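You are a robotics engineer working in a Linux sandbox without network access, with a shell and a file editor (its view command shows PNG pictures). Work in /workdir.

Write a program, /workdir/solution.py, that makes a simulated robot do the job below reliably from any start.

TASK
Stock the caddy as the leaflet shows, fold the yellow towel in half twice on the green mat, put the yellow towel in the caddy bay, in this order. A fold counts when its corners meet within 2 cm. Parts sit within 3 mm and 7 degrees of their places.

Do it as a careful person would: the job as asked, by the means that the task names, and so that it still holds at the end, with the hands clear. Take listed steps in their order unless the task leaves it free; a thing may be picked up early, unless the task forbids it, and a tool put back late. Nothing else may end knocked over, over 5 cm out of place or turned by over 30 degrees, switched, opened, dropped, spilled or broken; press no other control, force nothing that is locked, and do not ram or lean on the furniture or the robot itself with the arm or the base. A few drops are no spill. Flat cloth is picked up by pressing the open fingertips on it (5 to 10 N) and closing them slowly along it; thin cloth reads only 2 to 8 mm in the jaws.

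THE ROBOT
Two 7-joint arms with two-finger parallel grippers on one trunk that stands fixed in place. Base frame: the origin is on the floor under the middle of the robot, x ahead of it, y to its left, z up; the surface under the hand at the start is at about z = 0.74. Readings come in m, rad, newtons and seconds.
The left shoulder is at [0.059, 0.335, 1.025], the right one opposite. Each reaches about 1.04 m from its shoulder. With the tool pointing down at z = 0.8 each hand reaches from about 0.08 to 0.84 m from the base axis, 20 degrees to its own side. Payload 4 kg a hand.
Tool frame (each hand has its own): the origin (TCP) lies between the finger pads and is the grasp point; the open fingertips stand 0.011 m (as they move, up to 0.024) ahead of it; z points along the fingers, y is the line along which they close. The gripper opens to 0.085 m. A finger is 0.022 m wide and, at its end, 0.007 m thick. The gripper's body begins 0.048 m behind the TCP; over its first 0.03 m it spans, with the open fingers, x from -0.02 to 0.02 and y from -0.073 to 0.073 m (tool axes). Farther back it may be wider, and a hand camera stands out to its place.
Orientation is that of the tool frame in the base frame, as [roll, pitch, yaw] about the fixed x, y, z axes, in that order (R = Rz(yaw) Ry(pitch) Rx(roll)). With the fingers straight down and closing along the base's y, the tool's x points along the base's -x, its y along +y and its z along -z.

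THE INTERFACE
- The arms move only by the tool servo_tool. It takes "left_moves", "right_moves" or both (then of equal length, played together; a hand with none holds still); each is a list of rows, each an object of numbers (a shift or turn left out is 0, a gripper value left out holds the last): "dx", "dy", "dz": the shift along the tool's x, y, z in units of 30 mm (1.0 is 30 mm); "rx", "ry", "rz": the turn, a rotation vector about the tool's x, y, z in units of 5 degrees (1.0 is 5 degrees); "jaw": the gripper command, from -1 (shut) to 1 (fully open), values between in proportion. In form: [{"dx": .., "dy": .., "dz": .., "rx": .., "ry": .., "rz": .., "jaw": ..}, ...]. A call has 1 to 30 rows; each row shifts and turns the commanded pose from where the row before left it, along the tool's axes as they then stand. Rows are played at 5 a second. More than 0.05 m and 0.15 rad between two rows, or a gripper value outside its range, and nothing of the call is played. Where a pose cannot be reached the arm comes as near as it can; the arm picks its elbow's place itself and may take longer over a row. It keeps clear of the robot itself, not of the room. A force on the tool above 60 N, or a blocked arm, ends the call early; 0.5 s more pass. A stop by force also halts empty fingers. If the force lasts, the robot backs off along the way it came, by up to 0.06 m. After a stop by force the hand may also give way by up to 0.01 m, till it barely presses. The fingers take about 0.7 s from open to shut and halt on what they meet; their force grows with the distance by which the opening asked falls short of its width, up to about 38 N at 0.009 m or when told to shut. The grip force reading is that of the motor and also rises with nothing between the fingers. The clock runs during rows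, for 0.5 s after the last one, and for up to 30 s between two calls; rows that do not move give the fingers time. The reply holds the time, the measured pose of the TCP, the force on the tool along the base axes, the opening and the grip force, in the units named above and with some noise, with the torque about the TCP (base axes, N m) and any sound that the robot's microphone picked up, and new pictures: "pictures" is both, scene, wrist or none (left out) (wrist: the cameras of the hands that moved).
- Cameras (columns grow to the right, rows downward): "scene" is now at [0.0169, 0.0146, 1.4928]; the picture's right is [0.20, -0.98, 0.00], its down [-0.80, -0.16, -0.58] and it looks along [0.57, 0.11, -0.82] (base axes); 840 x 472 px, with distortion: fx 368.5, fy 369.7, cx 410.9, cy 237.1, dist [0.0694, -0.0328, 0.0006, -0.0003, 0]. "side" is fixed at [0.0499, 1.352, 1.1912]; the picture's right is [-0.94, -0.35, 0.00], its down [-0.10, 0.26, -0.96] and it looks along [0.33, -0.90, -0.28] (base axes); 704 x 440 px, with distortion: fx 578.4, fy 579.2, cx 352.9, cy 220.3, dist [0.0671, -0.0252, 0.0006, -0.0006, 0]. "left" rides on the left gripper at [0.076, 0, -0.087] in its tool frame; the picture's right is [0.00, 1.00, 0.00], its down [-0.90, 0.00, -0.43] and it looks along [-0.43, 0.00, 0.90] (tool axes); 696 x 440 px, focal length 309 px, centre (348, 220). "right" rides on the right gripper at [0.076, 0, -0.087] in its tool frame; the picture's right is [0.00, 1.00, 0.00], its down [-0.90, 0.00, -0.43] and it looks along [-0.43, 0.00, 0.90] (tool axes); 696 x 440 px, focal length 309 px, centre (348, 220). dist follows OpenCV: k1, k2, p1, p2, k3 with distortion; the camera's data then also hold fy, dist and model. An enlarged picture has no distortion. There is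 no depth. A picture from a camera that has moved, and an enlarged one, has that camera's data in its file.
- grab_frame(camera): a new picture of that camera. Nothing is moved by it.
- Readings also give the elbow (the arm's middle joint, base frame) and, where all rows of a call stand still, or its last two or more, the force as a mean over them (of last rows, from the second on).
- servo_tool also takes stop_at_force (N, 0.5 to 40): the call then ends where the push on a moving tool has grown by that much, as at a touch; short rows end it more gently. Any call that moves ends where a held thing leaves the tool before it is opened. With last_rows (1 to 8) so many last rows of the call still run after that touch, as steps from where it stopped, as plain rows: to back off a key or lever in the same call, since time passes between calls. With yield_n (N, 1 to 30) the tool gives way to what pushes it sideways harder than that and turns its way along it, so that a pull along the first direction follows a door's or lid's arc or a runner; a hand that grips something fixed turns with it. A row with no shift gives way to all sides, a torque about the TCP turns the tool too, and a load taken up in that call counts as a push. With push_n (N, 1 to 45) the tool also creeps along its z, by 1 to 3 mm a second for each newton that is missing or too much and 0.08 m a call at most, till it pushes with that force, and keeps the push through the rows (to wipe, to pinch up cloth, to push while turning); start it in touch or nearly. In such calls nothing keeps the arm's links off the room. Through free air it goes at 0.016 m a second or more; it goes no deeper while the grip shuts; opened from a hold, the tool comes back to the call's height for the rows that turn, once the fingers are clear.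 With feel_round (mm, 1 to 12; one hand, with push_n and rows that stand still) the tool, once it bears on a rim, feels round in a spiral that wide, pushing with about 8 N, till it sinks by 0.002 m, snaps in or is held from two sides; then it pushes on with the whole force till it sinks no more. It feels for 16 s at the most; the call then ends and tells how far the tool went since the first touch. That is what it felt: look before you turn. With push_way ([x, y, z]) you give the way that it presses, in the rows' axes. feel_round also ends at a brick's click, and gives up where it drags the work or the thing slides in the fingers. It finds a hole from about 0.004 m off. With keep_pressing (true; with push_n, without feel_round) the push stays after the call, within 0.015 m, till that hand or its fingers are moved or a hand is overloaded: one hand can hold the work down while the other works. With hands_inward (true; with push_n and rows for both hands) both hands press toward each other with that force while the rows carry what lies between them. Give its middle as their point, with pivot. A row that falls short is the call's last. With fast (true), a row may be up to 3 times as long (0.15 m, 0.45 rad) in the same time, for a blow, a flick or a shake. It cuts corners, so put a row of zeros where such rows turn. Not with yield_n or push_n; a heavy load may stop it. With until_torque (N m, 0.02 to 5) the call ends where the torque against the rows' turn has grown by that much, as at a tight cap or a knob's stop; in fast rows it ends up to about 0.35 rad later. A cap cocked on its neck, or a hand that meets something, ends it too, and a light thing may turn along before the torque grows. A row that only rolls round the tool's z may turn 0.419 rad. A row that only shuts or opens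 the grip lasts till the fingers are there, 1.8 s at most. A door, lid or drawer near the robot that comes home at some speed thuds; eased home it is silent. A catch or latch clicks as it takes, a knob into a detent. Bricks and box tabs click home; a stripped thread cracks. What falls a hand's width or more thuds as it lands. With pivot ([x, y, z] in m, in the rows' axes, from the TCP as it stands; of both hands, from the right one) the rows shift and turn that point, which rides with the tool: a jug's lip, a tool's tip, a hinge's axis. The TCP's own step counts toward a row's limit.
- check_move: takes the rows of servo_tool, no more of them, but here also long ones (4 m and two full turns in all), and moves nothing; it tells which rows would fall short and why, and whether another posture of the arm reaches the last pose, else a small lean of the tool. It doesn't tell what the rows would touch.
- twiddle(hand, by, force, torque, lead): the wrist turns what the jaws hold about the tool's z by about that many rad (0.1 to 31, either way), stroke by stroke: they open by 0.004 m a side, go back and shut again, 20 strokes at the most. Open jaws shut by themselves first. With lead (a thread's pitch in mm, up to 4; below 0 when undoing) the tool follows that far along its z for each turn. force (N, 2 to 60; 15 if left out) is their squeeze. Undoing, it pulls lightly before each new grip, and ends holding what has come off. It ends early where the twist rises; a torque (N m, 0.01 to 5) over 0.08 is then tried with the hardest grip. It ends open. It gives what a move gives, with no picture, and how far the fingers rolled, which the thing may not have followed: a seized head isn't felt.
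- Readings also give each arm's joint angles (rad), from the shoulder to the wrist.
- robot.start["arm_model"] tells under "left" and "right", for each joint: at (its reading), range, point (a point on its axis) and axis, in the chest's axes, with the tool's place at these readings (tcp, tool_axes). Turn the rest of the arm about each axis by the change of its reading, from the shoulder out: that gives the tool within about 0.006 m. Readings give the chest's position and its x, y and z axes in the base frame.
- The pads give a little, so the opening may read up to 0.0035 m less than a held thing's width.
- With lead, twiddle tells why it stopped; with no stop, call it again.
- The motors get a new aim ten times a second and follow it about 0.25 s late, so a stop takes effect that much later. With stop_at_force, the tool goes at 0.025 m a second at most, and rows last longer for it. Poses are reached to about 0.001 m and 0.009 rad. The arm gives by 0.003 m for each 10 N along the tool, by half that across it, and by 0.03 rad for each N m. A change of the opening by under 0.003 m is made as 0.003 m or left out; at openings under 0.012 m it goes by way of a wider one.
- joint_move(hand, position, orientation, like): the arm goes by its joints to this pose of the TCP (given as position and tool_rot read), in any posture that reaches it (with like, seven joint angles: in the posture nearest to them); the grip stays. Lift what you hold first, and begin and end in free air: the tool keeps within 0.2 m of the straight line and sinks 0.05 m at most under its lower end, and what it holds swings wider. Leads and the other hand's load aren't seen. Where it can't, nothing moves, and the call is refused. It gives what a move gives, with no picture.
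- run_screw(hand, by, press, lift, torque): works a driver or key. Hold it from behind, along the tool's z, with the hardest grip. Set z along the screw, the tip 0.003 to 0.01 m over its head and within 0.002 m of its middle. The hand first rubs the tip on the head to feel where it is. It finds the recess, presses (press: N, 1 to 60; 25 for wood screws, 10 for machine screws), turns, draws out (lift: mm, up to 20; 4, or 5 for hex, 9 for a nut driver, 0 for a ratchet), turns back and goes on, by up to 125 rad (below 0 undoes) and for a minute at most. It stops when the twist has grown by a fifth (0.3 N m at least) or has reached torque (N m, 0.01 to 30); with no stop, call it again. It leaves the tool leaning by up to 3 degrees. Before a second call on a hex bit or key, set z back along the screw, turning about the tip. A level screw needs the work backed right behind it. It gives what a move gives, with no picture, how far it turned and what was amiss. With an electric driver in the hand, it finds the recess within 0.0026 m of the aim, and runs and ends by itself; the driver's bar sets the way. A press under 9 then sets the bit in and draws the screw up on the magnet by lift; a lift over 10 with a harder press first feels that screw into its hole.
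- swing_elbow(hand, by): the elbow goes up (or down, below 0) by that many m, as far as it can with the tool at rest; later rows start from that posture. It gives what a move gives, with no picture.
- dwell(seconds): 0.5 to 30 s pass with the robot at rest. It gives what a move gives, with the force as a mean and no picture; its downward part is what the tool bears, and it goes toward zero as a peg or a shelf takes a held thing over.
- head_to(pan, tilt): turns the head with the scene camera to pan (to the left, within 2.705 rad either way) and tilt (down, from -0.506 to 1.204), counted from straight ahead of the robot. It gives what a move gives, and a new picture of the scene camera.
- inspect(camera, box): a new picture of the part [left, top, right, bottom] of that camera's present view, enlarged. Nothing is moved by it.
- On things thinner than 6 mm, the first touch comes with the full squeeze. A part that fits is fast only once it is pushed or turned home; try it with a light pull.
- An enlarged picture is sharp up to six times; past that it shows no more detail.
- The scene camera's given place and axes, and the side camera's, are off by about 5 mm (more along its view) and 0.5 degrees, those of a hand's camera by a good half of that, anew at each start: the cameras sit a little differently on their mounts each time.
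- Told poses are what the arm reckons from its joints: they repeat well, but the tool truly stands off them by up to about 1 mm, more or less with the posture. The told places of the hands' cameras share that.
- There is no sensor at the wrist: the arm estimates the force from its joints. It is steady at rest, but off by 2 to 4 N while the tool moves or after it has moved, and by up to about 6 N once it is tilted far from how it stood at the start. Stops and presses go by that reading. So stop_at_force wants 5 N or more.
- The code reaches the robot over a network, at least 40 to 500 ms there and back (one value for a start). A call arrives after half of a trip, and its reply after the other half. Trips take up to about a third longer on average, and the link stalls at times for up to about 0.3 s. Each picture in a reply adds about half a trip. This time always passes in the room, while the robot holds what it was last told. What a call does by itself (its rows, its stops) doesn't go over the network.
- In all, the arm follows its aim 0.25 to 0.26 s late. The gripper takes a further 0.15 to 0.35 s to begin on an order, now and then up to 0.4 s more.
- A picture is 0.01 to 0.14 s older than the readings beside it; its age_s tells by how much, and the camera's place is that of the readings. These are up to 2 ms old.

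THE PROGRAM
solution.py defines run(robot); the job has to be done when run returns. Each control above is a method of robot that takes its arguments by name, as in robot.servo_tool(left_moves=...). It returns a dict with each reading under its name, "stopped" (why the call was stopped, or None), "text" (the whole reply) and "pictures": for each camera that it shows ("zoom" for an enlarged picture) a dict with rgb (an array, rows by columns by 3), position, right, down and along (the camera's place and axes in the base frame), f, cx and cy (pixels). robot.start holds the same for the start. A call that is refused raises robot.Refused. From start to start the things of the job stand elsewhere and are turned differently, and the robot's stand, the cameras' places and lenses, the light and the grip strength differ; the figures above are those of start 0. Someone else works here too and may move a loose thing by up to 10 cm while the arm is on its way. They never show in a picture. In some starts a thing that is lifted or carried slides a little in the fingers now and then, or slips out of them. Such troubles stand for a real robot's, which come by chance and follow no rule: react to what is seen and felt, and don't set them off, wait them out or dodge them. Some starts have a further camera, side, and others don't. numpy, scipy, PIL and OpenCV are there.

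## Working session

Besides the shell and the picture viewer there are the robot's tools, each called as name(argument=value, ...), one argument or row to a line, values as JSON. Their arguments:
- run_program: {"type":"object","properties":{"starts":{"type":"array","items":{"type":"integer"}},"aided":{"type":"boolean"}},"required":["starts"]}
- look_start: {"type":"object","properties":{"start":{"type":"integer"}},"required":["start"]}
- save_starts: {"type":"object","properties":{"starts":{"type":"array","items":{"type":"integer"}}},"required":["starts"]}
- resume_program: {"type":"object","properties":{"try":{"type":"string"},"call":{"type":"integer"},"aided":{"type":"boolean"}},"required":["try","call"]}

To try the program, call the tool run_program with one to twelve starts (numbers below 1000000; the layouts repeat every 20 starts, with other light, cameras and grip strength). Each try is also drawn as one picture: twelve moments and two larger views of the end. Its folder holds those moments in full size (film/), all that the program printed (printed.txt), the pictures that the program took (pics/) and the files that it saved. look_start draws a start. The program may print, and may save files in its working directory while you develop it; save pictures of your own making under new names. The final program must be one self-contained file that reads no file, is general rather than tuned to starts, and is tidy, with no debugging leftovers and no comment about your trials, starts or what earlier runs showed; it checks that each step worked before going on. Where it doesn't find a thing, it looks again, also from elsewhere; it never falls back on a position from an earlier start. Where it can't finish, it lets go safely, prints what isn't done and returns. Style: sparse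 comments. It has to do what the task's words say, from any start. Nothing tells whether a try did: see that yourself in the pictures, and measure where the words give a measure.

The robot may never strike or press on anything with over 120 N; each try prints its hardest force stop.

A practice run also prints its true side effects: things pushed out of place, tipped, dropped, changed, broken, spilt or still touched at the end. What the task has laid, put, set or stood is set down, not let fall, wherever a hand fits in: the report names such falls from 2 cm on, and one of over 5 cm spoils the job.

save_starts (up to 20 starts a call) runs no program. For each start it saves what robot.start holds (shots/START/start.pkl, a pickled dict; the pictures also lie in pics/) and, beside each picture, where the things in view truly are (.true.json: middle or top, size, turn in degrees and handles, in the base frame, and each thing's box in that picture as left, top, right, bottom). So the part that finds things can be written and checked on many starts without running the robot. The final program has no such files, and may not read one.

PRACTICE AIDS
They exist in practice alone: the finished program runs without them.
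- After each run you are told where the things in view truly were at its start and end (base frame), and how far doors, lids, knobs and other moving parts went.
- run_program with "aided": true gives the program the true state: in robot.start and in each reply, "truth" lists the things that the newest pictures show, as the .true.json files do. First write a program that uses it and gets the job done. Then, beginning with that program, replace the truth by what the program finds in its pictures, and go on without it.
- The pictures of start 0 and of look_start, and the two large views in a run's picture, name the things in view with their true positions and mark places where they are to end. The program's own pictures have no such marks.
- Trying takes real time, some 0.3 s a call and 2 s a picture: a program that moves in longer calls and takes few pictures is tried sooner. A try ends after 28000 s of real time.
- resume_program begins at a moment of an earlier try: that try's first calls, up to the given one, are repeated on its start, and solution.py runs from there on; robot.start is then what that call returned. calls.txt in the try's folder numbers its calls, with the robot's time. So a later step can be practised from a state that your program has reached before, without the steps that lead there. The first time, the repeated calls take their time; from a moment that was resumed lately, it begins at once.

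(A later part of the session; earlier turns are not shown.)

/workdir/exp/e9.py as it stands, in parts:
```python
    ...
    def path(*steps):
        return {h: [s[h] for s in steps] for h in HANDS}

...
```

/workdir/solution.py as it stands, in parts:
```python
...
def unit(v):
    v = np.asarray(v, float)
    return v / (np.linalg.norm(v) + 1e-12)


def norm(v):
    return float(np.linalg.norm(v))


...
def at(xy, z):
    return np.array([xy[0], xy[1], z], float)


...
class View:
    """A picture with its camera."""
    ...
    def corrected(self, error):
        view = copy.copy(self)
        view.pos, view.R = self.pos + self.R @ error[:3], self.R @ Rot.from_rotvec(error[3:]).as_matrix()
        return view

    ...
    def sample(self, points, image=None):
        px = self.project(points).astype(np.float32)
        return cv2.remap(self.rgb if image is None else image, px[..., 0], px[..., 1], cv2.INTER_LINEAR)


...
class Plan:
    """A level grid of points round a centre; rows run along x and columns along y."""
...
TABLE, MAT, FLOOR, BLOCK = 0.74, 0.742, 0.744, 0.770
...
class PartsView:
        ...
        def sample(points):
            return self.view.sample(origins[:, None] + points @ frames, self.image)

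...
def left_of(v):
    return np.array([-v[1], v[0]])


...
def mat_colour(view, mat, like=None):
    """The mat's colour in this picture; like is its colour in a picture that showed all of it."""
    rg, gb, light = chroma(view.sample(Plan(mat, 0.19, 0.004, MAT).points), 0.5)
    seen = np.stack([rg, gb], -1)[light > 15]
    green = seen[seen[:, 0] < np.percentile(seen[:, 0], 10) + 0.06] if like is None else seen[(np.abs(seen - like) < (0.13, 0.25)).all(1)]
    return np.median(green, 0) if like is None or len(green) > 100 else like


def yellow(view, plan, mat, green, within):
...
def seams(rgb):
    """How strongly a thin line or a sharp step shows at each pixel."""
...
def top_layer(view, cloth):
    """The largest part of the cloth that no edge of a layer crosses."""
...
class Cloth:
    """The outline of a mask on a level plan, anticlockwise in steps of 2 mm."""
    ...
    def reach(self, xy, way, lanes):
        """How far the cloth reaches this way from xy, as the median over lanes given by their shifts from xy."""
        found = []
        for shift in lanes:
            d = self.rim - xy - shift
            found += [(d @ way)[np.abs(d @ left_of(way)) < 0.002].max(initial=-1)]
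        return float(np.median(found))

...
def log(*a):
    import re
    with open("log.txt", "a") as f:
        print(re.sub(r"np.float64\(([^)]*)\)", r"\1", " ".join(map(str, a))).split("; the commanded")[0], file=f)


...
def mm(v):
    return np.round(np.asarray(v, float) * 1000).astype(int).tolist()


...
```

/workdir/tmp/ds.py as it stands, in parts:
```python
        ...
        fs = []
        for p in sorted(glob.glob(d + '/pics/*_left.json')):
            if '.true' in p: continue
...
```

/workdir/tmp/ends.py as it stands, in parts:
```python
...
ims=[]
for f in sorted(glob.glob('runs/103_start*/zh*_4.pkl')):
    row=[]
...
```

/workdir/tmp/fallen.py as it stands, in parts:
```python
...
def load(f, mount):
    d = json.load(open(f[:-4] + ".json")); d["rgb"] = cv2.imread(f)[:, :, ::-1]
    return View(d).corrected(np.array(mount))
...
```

View /workdir/tmp/m.png

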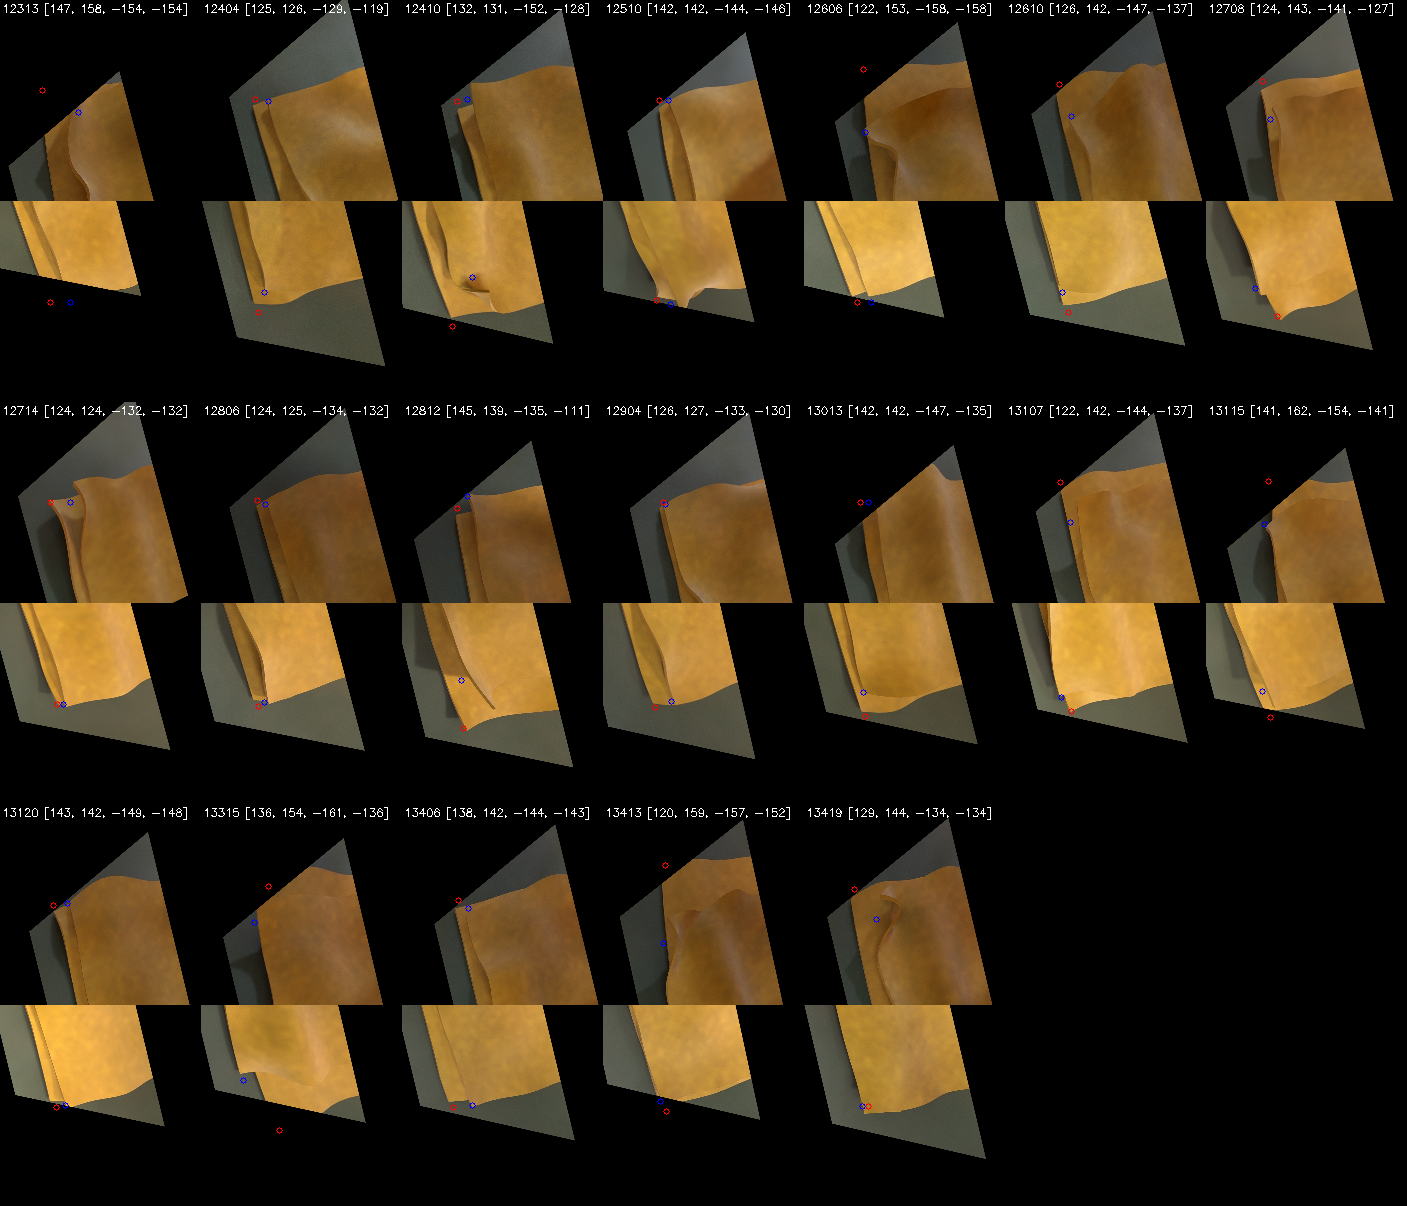

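```bash
cd /workdir; sed -n 432,460p src/towel.py; for d in runs/103_start*; do grep -h -A16 "second {" $d/log.txt | grep -E "pinched line|lengths|gaps fold2|down" | cut -c1-120 | tr '\n' ' ' | sed 's/   down/\n'${d:14}' down/g'; done | grep lengths
cat > tmp/ends2.py <<'E'
import glob, pickle, sys, cv2, numpy as np
sys.path.insert(0,'/workdir')
import solution as S
from solution import *
ims=[]
for f in sorted(glob.glob('runs/103_start*/zh*_4.pkl')):
    row=[];res=[]
    for suffix,s in (('e1',1),('e0',-1)):
        g=f.replace('_4.pkl','_'+suffix)
        cam,mount,corners,order,tipp,rot=pickle.load(open(g+'.pkl','rb'))
        cam=dict(cam,rgb=cv2.imread(g+'.jpg')[:,:,::-1].copy())
        v=View(cam).corrected(mount)
        c=np.array(corners)[order]
        along=rot[:2,1]*np.sign(rot[0,1]); along=unit(along); out=left_of(along)
        mid=tipp[:2]+s*0.125*along-0.015*out
        plan=Plan(mid,0.05,0.0005,MAT+0.004)
        rgb=v.sample(plan.points)
        st=v.sample(plan.points,seams(v.rgb))
        im=np.hstack([rgb[:,:,::-1][::-1,::-1],cv2.cvtColor(np.clip(st/np.median(st[rgb[...,0]>40])*50,0,255).astype(np.uint8),cv2.COLOR_GRAY2BGR)[::-1,::-1]])
        row.append(im)
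    im=row[0].copy()
    L=np.round((c[:,:2]-tipp[:2])@along*1000).astype(int)
    cv2.putText(im,f[14:17]+f[20:22]+' '+str(L.tolist()),(2,12),0,0.36,(255,255,255),1)
    ims.append(im)
while len(ims)%4: ims.append(np.zeros_like(ims[0]))
cv2.imwrite('tmp/m.png',np.vstack([np.hstack(ims[i:i+4]) for i in range(0,len(ims),4)]))
E
python3 tmp/ends2.py
```

```text
            self.trail(held[0])
        self.rise([h for h in HANDS if self.pos(h)[2] < 0.95] or HANDS)


def facing(quad, way):
    """The corners anticlockwise, beginning with the two on the side that faces this way."""
    return max((np.roll(quad, k, 0) for k in range(4)), key=lambda q: unit(q[0] + q[1] - q[2] - q[3]) @ way)


def bare(whole, top, xy, way, lanes, percentile):
    """By how much the top layer stays short of the outline this way."""
    return max(0.0, np.percentile([whole.reach(xy, way, [lane]) - top.reach(xy, way, [lane]) for lane in lanes], percentile))


class Folder(Spreader):
    """Folds the flat towel by lifting it along the fold line and laying the hanging halves down on each other."""

    def line_grips(self, quad, swing_to, insets):
        """Top grips at both ends of the line that halves the quad from side to side, closing across that line."""
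        a, b, c, d = facing(quad, Y)
        ends = (a + b) / 2, (c + d) / 2
        swing, closing = wrap(swing_to - bearing(ends[0] - ends[1])), -left_of(unit(ends[0] - ends[1]))
        ways = [Grip(xy + inset * unit(quad.mean(0) - xy) - 0.022 * closing, closing, 0.044).ways(h, self.posts(), swing, side_cost=cost)
                for h, xy, inset, cost in zip(HANDS, ends, insets, (10, 1))]
        grips, _ = best_pair(*ways)
        if not grips:
            log("NO GRIPS")
            raise Lost
        return grips
123 down [1.7, 5.3] [5.0, 4.6] [0.0, -0.45]    pinched line [0.0, 0.002]    lengths [150, 165, -156, -159] 
124 down [1.5, 2.7] [4.7, 6.0] [0.0, -0.2]    pinched line [0.0113, 0.0021]    lengths [133, 136, -128, -119]    gaps fold2 [((0, 1), [17, -14, 0]), ((2, 3), [-6, -86, 0])] 
124 down [1.3, 5.9] [5.5, 5.9] [0.0, -0.45]    pinched line [0.0028, 0.0032]    lengths [140, 140, -153, -132]    gaps fold2 max 44 xy 44 [[-6, 7, 1], [0, 0, 15], [27, -22, 1], [-10, -17, 18]] 
125 down [2.1, 5.9] [4.1, 4.9] [0.0, -0.45]    pinched line [0.0039, 0.002]    lengths [149, 150, -146, -150]    gaps fold2 max 17 xy 13 [[-9, 4, 1], [0, 0, 6], [2, -3, 6], [-1, 0, 15]] 
126 down [2.2, 6.1] [3.3, 5.6] [0.0, -0.45]    pinched line [0.0023, 0.0037]    lengths [131, 161, -161, -162] 
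126 down [1.5, 6.3] [4.9, 6.2] [0.0, -0.45]    pinched line [0.0037, 0.0023]    lengths [134, 151, -148, -138]    gaps fold2 max 22 xy 22 [[-21, 5, 3], [0, 0, 6], [0, 0, 8], [-12, 5, 5]] 
127 down [2.8, 4.8] [4.4, 4.9] [0.0, -0.3]    pinched line [0.0023, 0.0035]    lengths [131, 150, -144, -128] 
127 down [1.7, 4.3] [6.0, 5.2] [0.0, -0.3]    pinched line [0.0035, 0.0023]    lengths [131, 133, -134, -134]    gaps fold2 max 15 xy 13 [[-9, 0, 1], [0, 0, 3], [4, -1, 9], [0, 2, 9]] 
128 down [1.8, 5.0] [5.3, 4.3] [0.0, -0.3]    pinched line [0.0036, 0.0031]    lengths [132, 135, -135, -134]    gaps fold2 max 14 xy 14 [[-11, 3, 3], [0, 0, 2], [2, -3, 3], [-4, 1, 12]] 
128 down [1.7, 5.4] [5.6, 5.2] [0.0, -0.3]    pinched line [0.0024, 0.0024]    lengths [150, 145, -136, -113] 
129 down [1.4, 3.9] [4.9, 4.6] [0.0, -0.3]    pinched line [0.004, 0.0029]    lengths [133, 135, -134, -133]    gaps fold2 max 13 xy 12 [[-11, 4, 1], [0, 0, 3], [1, 2, 5], [-4, 1, 7]] 
130 down [1.4, 6.7] [5.2, 5.5] [0.0, -0.45]    pinched line [0.0036, 0.0056]    lengths [149, 150, -148, -136]    gaps fold2 max 18 xy 18 [[-16, 8, 1], [0, 0, 4], [2, 9, 1], [-12, 13, 5]] 
131 down [1.4, 6.4] [6.2, 5.3] [0.0, -0.45]    pinched line [0.0036, 0.0019]    lengths [130, 150, -144, -136]    gaps fold2 max 36 xy 36 [[-33, -13, 1], [0, 0, 1], [1, -2, 7], [-15, 9, 1]] 
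131 down [2.0, 6.4] [4.0, 4.9] [0.0, -0.45]    pinched line [0.0024, 0.0043]    lengths [149, 169, -156, -143] 
131 down [1.1, 6.1] [2.2, -0.6] [0.0, -0.45]    pinched line [0.0036, 0.0029]    lengths [150, 152, -150, -150]    gaps fold2 max 17 xy 14 [[-10, 0, 1], [0, 0, 2], [1, -9, 2], [0, 2, 15]] 
133 down [2.5, 5.9] [3.7, 6.0] [0.0, -0.45]    pinched line [0.0028, 0.0039]    lengths [144, 160, -164, -135]    gaps fold2 [((2, 1), [-6, -3, 2]), ((0, 3), [-3, 4, 3])] 
134 down [1.7, 6.3] [5.0, 5.1] [0.0, -0.45]    pinched line [0.004, 0.0031]    lengths [146, 151, -144, -145]    gaps fold2 max 15 xy 14 [[-9, 3, 1], [0, 0, 3], [5, 1, 5], [1, 3, 6]] 
134 down [2.3, 6.1] [3.9, 4.6] [0.0, -0.45]    pinched line [0.0019, 0.0037]    lengths [126, 164, -159, -154] 
134 down [1.6, 6.2] [5.6, 5.3] [0.0, -0.45]    pinched line [0.004, 0.0025]    lengths [135, 152, -134, -134]    gaps fold2 max 57 xy 57 [[-57, 6, 1], [0, 0, 5], [-26, 13, 1], [-27, 21, 6]] 
```

View /workdir/tmp/m.png

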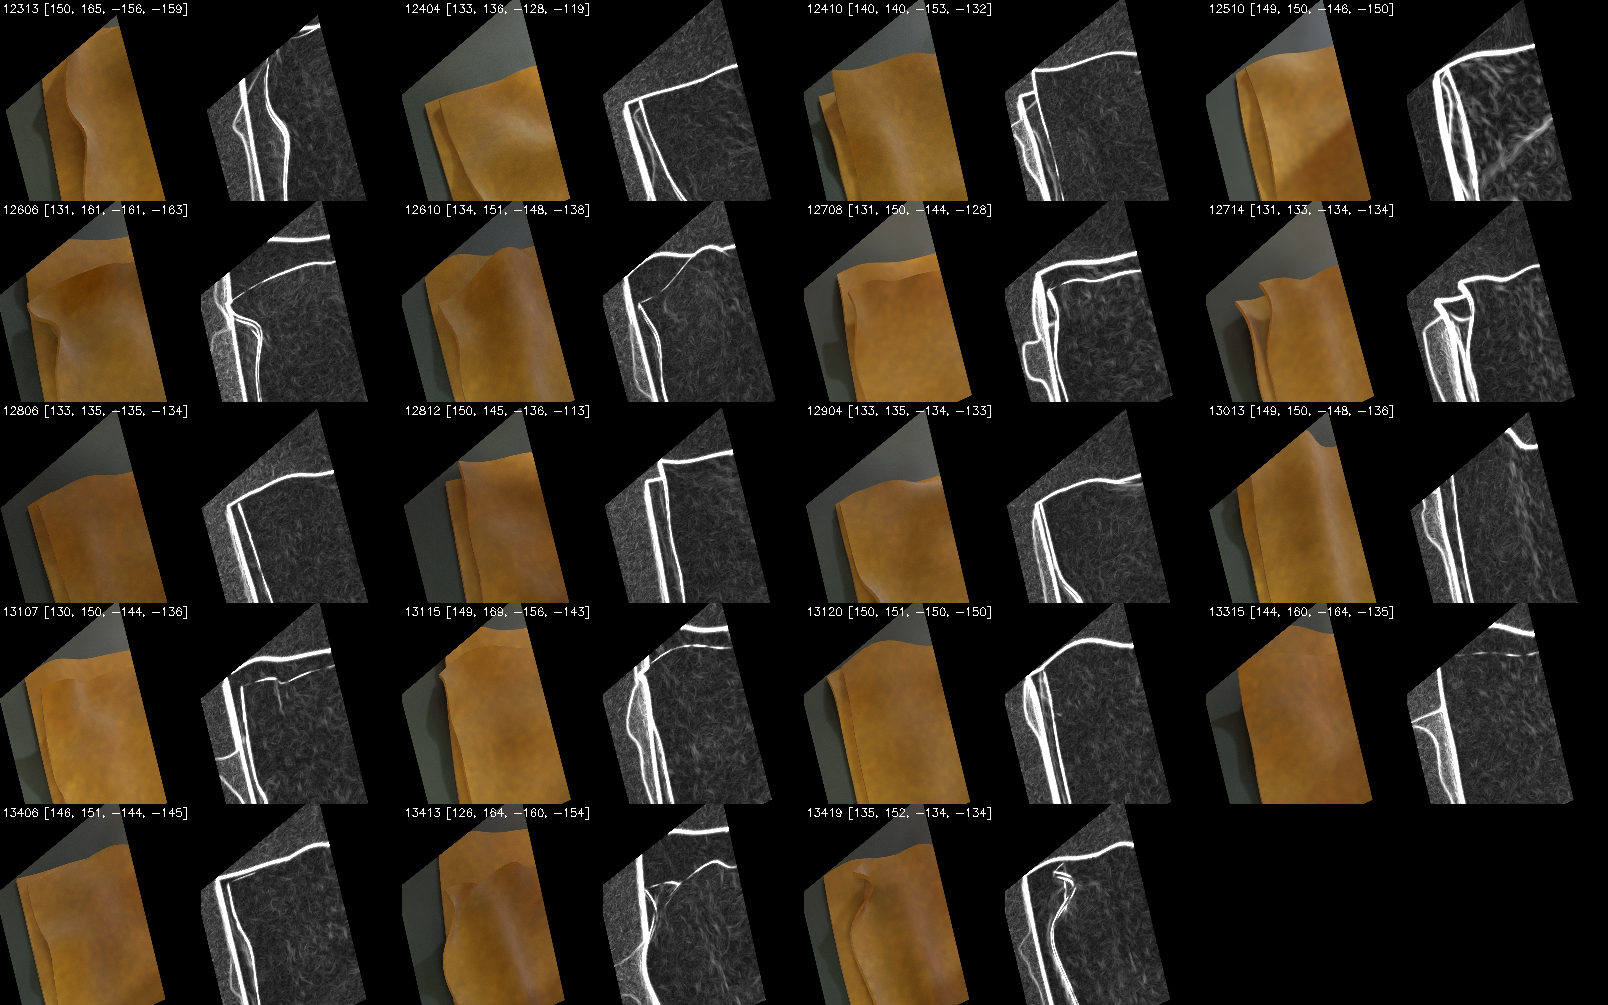

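```bash
cd /workdir; ls runs/103_start126/pics | tail -30 | tr '\n' ' '; ls runs/103_start126/pics | wc -l; cat runs/103_start126/pics/$(ls runs/103_start126/pics | grep left.json | tail -1); grep -n "inspect" runs/103_start126/calls.txt | head -20 | cut -c1-150; grep "^cal" runs/103_start126/log.txt; cat src/see.py; grep -n "class View" -A45 src/base.py
```

```text
280_left.json 280_left.png 281_right.json 281_right.png 296_left.json 296_left.png 298_left.json 298_left.png 299_right.json 299_right.png 314_left.json 314_left.png 316_left.json 316_left.png 317_right.json 317_right.png 332_left.json 332_left.png 334_left.json 334_left.png 335_right.json 335_right.png 350_left.json 350_left.png 353_left.json 353_left.png 354_right.json 354_right.png 369_left.json 369_left.png 182
{"position": [0.419, 0.2935, 1.269], "right": [-0.1119, -0.9937, -0.0073], "down": [-0.9932, 0.1116, 0.0314], "along": [-0.0304, 0.0108, -0.9995], "f": 309.0, "cx": 348.0, "cy": 220.0, "age_s": 0.036}106:106 237.6 s inspect
107:107 238.3 s inspect
111:111 244.5 s inspect
117:117 257.1 s inspect
121:121 261.1 s inspect
122:122 261.4 s inspect
128:128 272.8 s inspect
129:129 273.5 s inspect
132:132 277.7 s inspect
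134:134 278.7 s inspect
182:182 394.9 s inspect
183:183 395.6 s inspect
187:187 402.4 s inspect
193:193 411.2 s inspect
197:197 415.2 s inspect
198:198 415.5 s inspect
210:210 438.9 s inspect
cal [[-0.00253, -0.0003, -0.00411, 0.00093, -0.00141, -0.00043], [-0.00018, -0.00013, -0.00255, 0.00032, -0.00032, -0.00014]] [0.4751, -0.0596, 0.0005] [0.5071, 0.2844]


class Plan:
    """A level grid of points round a centre; rows run along x and columns along y."""

    def __init__(self, centre, half, step, z):
        self.n = 2 * int(half / step) + 1
        self.step, self.z = step, z
        self.origin = np.asarray(centre[:2], float) - step * (self.n // 2)
        i, j = np.mgrid[:self.n, :self.n]
        self.points = np.dstack([self.origin[0] + step * i, self.origin[1] + step * j, np.full(i.shape, z)])

    def xy(self, cols_rows):
        return self.origin + self.step * np.asarray(cols_rows, float)[..., ::-1]

    def cell(self, xy):
        return ((np.asarray(xy, float)[..., :2] - self.origin) / self.step)[..., ::-1]

    def fill(self, polygon):
        mask = np.zeros((self.n, self.n), np.uint8)
        cv2.fillPoly(mask, [np.round(16 * self.cell(polygon)).astype(np.int32)], 1, shift=4)
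        return mask > 0


def disc(r):
    return cv2.getStructuringElement(cv2.MORPH_ELLIPSE, (2 * r + 1, 2 * r + 1))


def opened(mask, r):
    return cv2.morphologyEx(mask.astype(np.uint8), cv2.MORPH_OPEN, disc(r)) > 0


def closed(mask, r):
    return cv2.morphologyEx(mask.astype(np.uint8), cv2.MORPH_CLOSE, disc(r)) > 0


def grown(mask, r):
    return (cv2.dilate if r > 0 else cv2.erode)(mask.astype(np.uint8), disc(abs(r))) > 0


def largest(mask):
    labels, n = ndimage.label(mask)
    return labels == 1 + np.argmax(np.bincount(labels.ravel())[1:]) if n else mask


def outline(mask):
    contours = cv2.findContours(mask.astype(np.uint8), cv2.RETR_EXTERNAL, cv2.CHAIN_APPROX_NONE)[0]
    return max(contours, key=len)[:, 0].astype(float)


def chroma(rgb, blur=1.0):
    """Log ratios red over green and green over blue, and the brightness."""
    f = cv2.GaussianBlur(rgb.astype(np.float32), (0, 0), blur) + 4
    return np.log(f[..., 0] / f[..., 1]), np.log(f[..., 1] / f[..., 2]), f.mean(-1)
143:class View:
144-    """A picture with its camera."""
145-
146-    def __init__(self, pic):
147-        self.rgb = np.ascontiguousarray(pic["rgb"])
148-        self.pos = np.array(pic["position"], float)
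149-        u, _, vt = np.linalg.svd(np.array([pic["right"], pic["down"], pic["along"]], float).T)
150-        self.R = u @ vt
151-        self.K = np.array([[pic["f"], 0, pic["cx"]], [0, pic.get("fy", pic["f"]), pic["cy"]], [0, 0, 1]], float)
152-        self.dist = np.array(pic.get("dist", np.zeros(5)), float)
153-
154-    def corrected(self, error):
155-        view = copy.copy(self)
156-        view.pos, view.R = self.pos + self.R @ error[:3], self.R @ Rot.from_rotvec(error[3:]).as_matrix()
157-        return view
158-
159-    def project(self, points):
160-        c = (np.asarray(points, float) - self.pos) @ self.R
161-        z = np.maximum(c[..., 2], 1e-3)
162-        x, y = c[..., 0] / z, c[..., 1] / z
163-        if self.dist.any():
164-            k1, k2, p1, p2, k3 = self.dist
165-            r2 = x * x + y * y
166-            q = np.minimum(r2, 2.5)
167-            s = 1 + q * (k1 + q * (k2 + q * k3))
168-            x, y = x * s + 2 * p1 * x * y + p2 * (r2 + 2 * x * x), y * s + p1 * (r2 + 2 * y * y) + 2 * p2 * x * y
169-        return np.stack([self.K[0, 0] * x + self.K[0, 2], self.K[1, 1] * y + self.K[1, 2]], -1)
170-
171-    def rays(self, pixels):
172-        px = np.asarray(pixels, float)
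173-        n = cv2.undistortPoints(px.reshape(-1, 1, 2), self.K, self.dist).reshape(-1, 2)
174-        d = np.c_[n, np.ones(len(n))] @ self.R.T
175-        return (d / np.linalg.norm(d, axis=1, keepdims=True)).reshape(px.shape[:-1] + (3,))
176-
177-    def on_level(self, pixels, z):
178-        d = self.rays(pixels)
179-        return self.pos + d * ((z - self.pos[2]) / d[..., 2:3])
180-
181-    def sample(self, points, image=None):
182-        px = self.project(points).astype(np.float32)
183-        return cv2.remap(self.rgb if image is None else image, px[..., 0], px[..., 1], cv2.INTER_LINEAR)
184-
185-
186-class Body:
187-    """The robot with its last readings."""
188-
```

```bash
cd /workdir; cat > tmp/strip.py <<'E'
import glob, pickle, sys, cv2, json, os, re, numpy as np
sys.path.insert(0,'/workdir')
import solution as S
from solution import *
ims=[]
for f in sorted(glob.glob('runs/103_start*/zh*_4.pkl')):
    d=os.path.dirname(f)
    cam,mount,corners,order,tipp,rot=pickle.load(open(f,'rb'))
    js=sorted(glob.glob(d+'/pics/*_left.json'))
    P=[json.load(open(j)) for j in js]
    k=[i for i,p in enumerate(P) if norm(np.array(p['position'])-cam['position'])<0.0005][0]
    p=P[k-1]; p['rgb']=cv2.imread(js[k-1][:-4]+'png')[:,:,::-1].copy()
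    v=View(p).corrected(mount)
    along=unit(rot[:2,1]*np.sign(rot[0,1])); out=left_of(along)
    mid=tipp[:2]+0.025*out+0.003*along
    a,o=np.mgrid[0.07:-0.07:-0.0004,0.02:-0.04:-0.0004]
    pts=np.dstack([mid+a[...,None]*along+o[...,None]*out,np.full(a.shape,MAT+0.002)])
    im=v.sample(pts)[:,:,::-1].copy()
    for s in (-1,1):
        r=int((0.07-s*0.0255)/0.0004)
        cv2.rectangle(im,(int(0.009/0.0004),r-8),(int(0.031/0.0004),r+8),(255,0,0),1)
    L=np.round((np.array(corners)[order][:,:2]-tipp[:2])@along*1000).astype(int)
    cv2.putText(im,f[14:17]+f[20:22],(2,12),0,0.4,(255,255,255),1)
    cv2.putText(im,str(L.tolist()),(2,26),0,0.33,(255,255,255),1)
    ims.append(im); print(f, np.round(v.pos-at(mid,MAT),3))
while len(ims)%10: ims.append(np.zeros_like(ims[0]))
m=np.vstack([np.hstack(ims[i:i+10]) for i in range(0,len(ims),10)])
cv2.imwrite('tmp/m.png',cv2.resize(m,None,fx=1.2,fy=1.2))
E
python3 tmp/strip.py | head -4
```

```text
runs/103_start123/zh13_4.pkl [-0.013  0.045  0.176]
runs/103_start124/zh04_4.pkl [-0.008  0.05   0.179]
runs/103_start124/zh10_4.pkl [-0.011  0.051  0.18 ]
runs/103_start125/zh10_4.pkl [-0.006  0.054  0.175]
```

View /workdir/tmp/m.png

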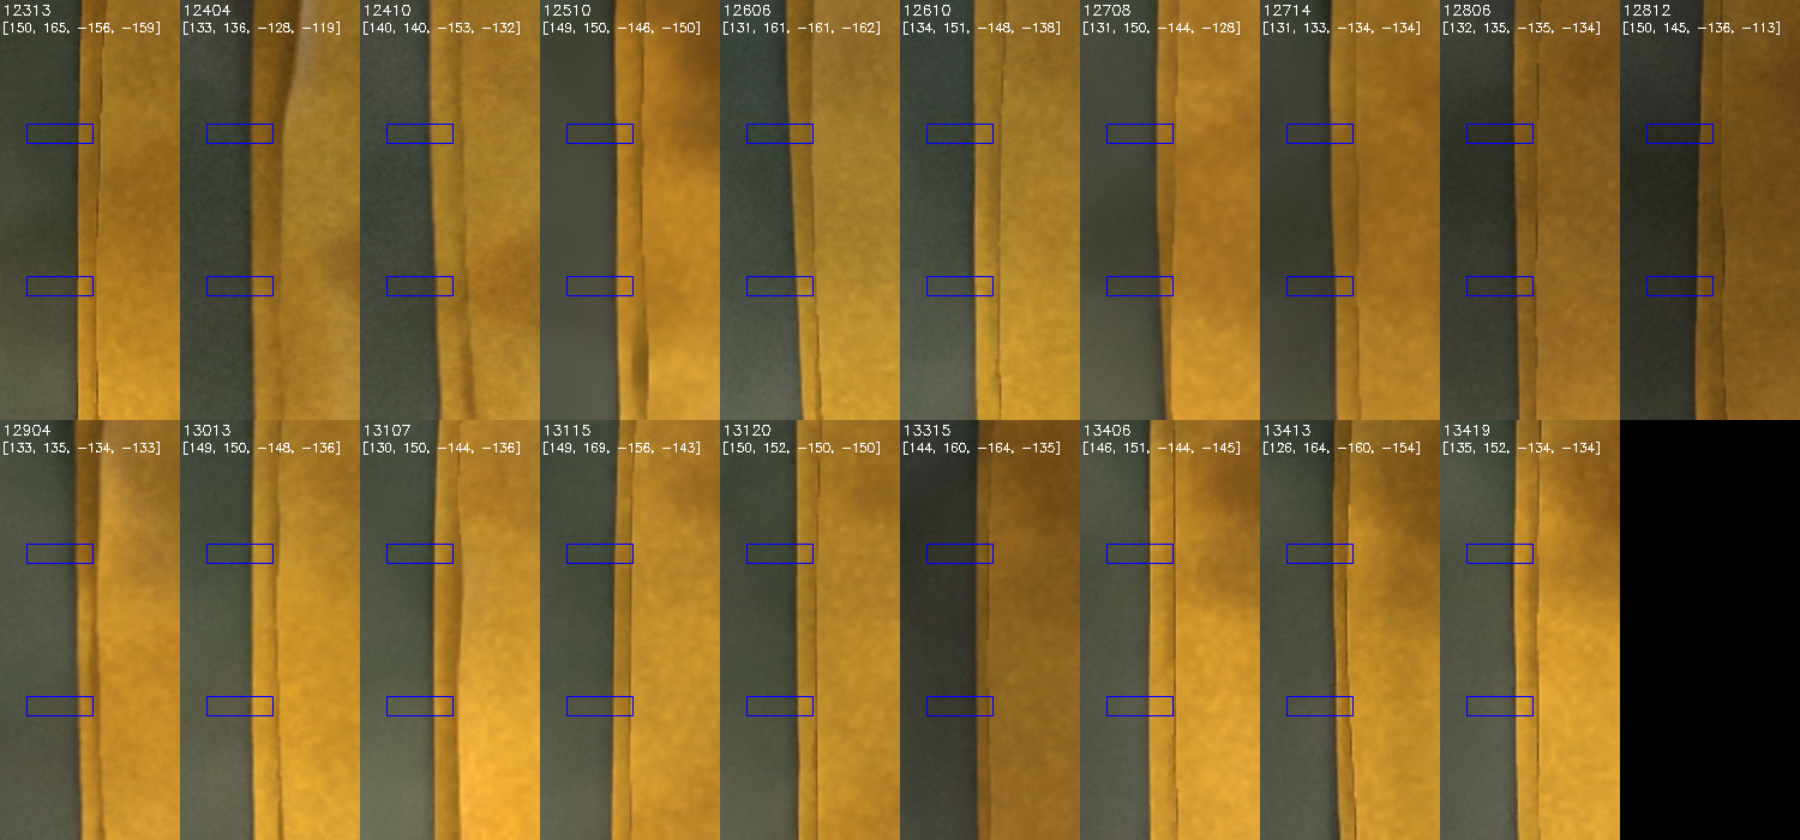

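```bash
cd /workdir; cat > tmp/det.py <<'E'
import glob, pickle, sys, cv2, json, os, re, numpy as np
sys.path.insert(0,'/workdir')
import solution as S
from solution import *

def strip_at(view, cloth, xy, out):
    lanes = np.outer(np.arange(-0.007, 0.0071, 0.001), left_of(out))
    depths = np.arange(0, 0.018, 0.00025)
    edges = np.array([cloth.reach(xy, out, [lane]) for lane in lanes])
    edges = np.polyval(np.polyfit(range(len(lanes)), edges, 1), range(len(lanes)))
    points = xy + lanes[:, None] + (edges[:, None] - depths)[..., None] * out
    light = np.log(view.sample(np.dstack([points, np.full(points.shape[:2], MAT + 0.002)]))[..., :2].mean((0, 2)) + 8)
    step, line = (ndimage.gaussian_filter1d(light, 2, order=k) for k in (1, 2))
    strength = np.hypot(step, 3 * np.maximum(line, 0)) * (depths > 0.003)
    return depths[strength.argmax()], strength.max()

for f in sorted(glob.glob('runs/103_start*/zh*_4.pkl')):
    d=os.path.dirname(f)
    cam,mount,corners,order,tipp,rot=pickle.load(open(f,'rb'))
    js=sorted(glob.glob(d+'/pics/*_left.json'))
    P=[json.load(open(j)) for j in js]
    k=[i for i,p in enumerate(P) if norm(np.array(p['position'])-cam['position'])<0.0005][0]
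    p=P[k-1]; p['rgb']=cv2.imread(js[k-1][:-4]+'png')[:,:,::-1].copy()
    v=View(p).corrected(mount)
    mat=np.array(eval(open(d+'/log.txt').read().split('cal ')[1].split('\n')[0].split('] [')[-1].join(['[',''])))
    along=unit(rot[:2,1]*np.sign(rot[0,1])); out=left_of(along)
    mid=tipp[:2]+0.025*out+0.003*along
    plan=Plan(mid,0.2,0.001,MAT+0.002)
    green=mat_colour(v,mat)
    cloth=Cloth(yellow(v,plan,mat,green,True),plan)
    r=[strip_at(v,cloth,mid+s*0.0255*along,out) for s in (1,-1)]
    g=f.replace('_4.pkl','_e1')
    cam=pickle.load(open(g+'.pkl','rb'))[0]
    z=View(dict(cam,rgb=cv2.imread(g+'.jpg')[:,:,::-1].copy())).corrected(mount)
    xy=tipp[:2]+0.12*along
    plan=Plan(xy,0.065,0.0005,MAT+0.004)
    whole=Cloth(yellow(z,plan,mat,mat_colour(z,mat,green),True),plan)
    top=top_layer(z,whole)
    L=np.round((np.array(corners)[order][:,:2]-tipp[:2])@along*1000).astype(int)
    print(f[14:17]+f[20:22],L,[(round(a*1000,1),round(b*1000,1)) for a,b in r],[mm(whole.reach(xy,along,[l*out])-top.reach(xy,along,[l*out])) for l in np.arange(0.008,-0.021,-0.004)])
E
python3 tmp/det.py | sed 's/np.float64//g'
```

```text
12313 [ 150  165 -156 -159] [((7.0), (74.7)), ((6.5), (42.9))] [64, 14, 3, -3, -2, -3, -2, 0]
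12404 [ 133  136 -128 -119] [((11.2), (47.9)), ((10.2), (20.2))] [-1, -1, -1, -1, -1, -1, -2, -2]
12410 [ 140  140 -153 -132] [((11.0), (25.2)), ((11.0), (27.6))] [-1, -1, -1, -2, -2, -2, -2, -1]
12510 [ 149  150 -146 -150] [((8.8), (38.2)), ((9.8), (24.3))] [-1, -1, -1, -1, 0, -1, -1, -1]
12606 [ 131  161 -161 -162] [((7.0), (41.1)), ((6.5), (43.3))] [13, 14, 15, 16, 16, 15, 13, 11]
12610 [ 134  151 -148 -138] [((8.5), (53.3)), ((8.5), (57.2))] [15, 15, 12, 10, 5, 0, -1, -1]
12708 [ 131  150 -144 -128] [((6.2), (41.1)), ((4.2), (25.5))] [8, 8, 8, 7, 8, 8, 8, 7]
12714 [ 131  133 -134 -134] [((8.5), (26.1)), ((7.2), (25.3))] [13, 3, 0, 0, -1, 0, -1, -1]
12806 [ 132  135 -135 -134] [((7.8), (30.1)), ((6.5), (46.7))] [-1, -1, -2, -2, -1, -1, -1, -1]
12812 [ 150  145 -136 -113] [((7.5), (24.9)), ((9.5), (42.0))] [28, 7, 3, 1, -1, -1, -1, -1]
12904 [ 133  135 -134 -133] [((7.8), (64.3)), ((7.5), (46.4))] [-1, -1, -1, -2, -1, -1, -1, -1]
13013 [ 149  150 -148 -136] [((8.8), (54.6)), ((9.5), (51.5))] [-3, -3, -3, -3, -3, -3, -2, -1]
13107 [ 130  150 -144 -136] [((9.0), (42.6)), ((8.2), (61.7))] [8, 9, 9, 9, 10, 10, 8, 7]
13115 [ 149  169 -156 -143] [((5.5), (74.7)), ((5.8), (77.7))] [4, 3, 3, 4, 6, 8, 8, 7]
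13120 [ 150  152 -150 -150] [((7.0), (26.6)), ((6.5), (82.5))] [-1, -1, -1, -1, -1, -1, -1, -1]
13315 [ 144  160 -164 -135] [((4.2), (50.7)), ((4.5), (45.9))] [-3, -2, 0, 3, 7, 8, 10, 10]
13406 [ 146  151 -144 -145] [((8.5), (96.8)), ((9.2), (110.5))] [0, 0, -1, -1, -1, -1, -1, -1]
13413 [ 126  164 -160 -154] [((5.0), (59.1)), ((5.0), (72.4))] [21, 22, 23, 25, 23, 20, 18, 15]
13419 [ 135  152 -134 -134] [((7.8), (32.3)), ((8.0), (100.1))] [25, 20, 4, 1, -1, -1, -1, -1]
```

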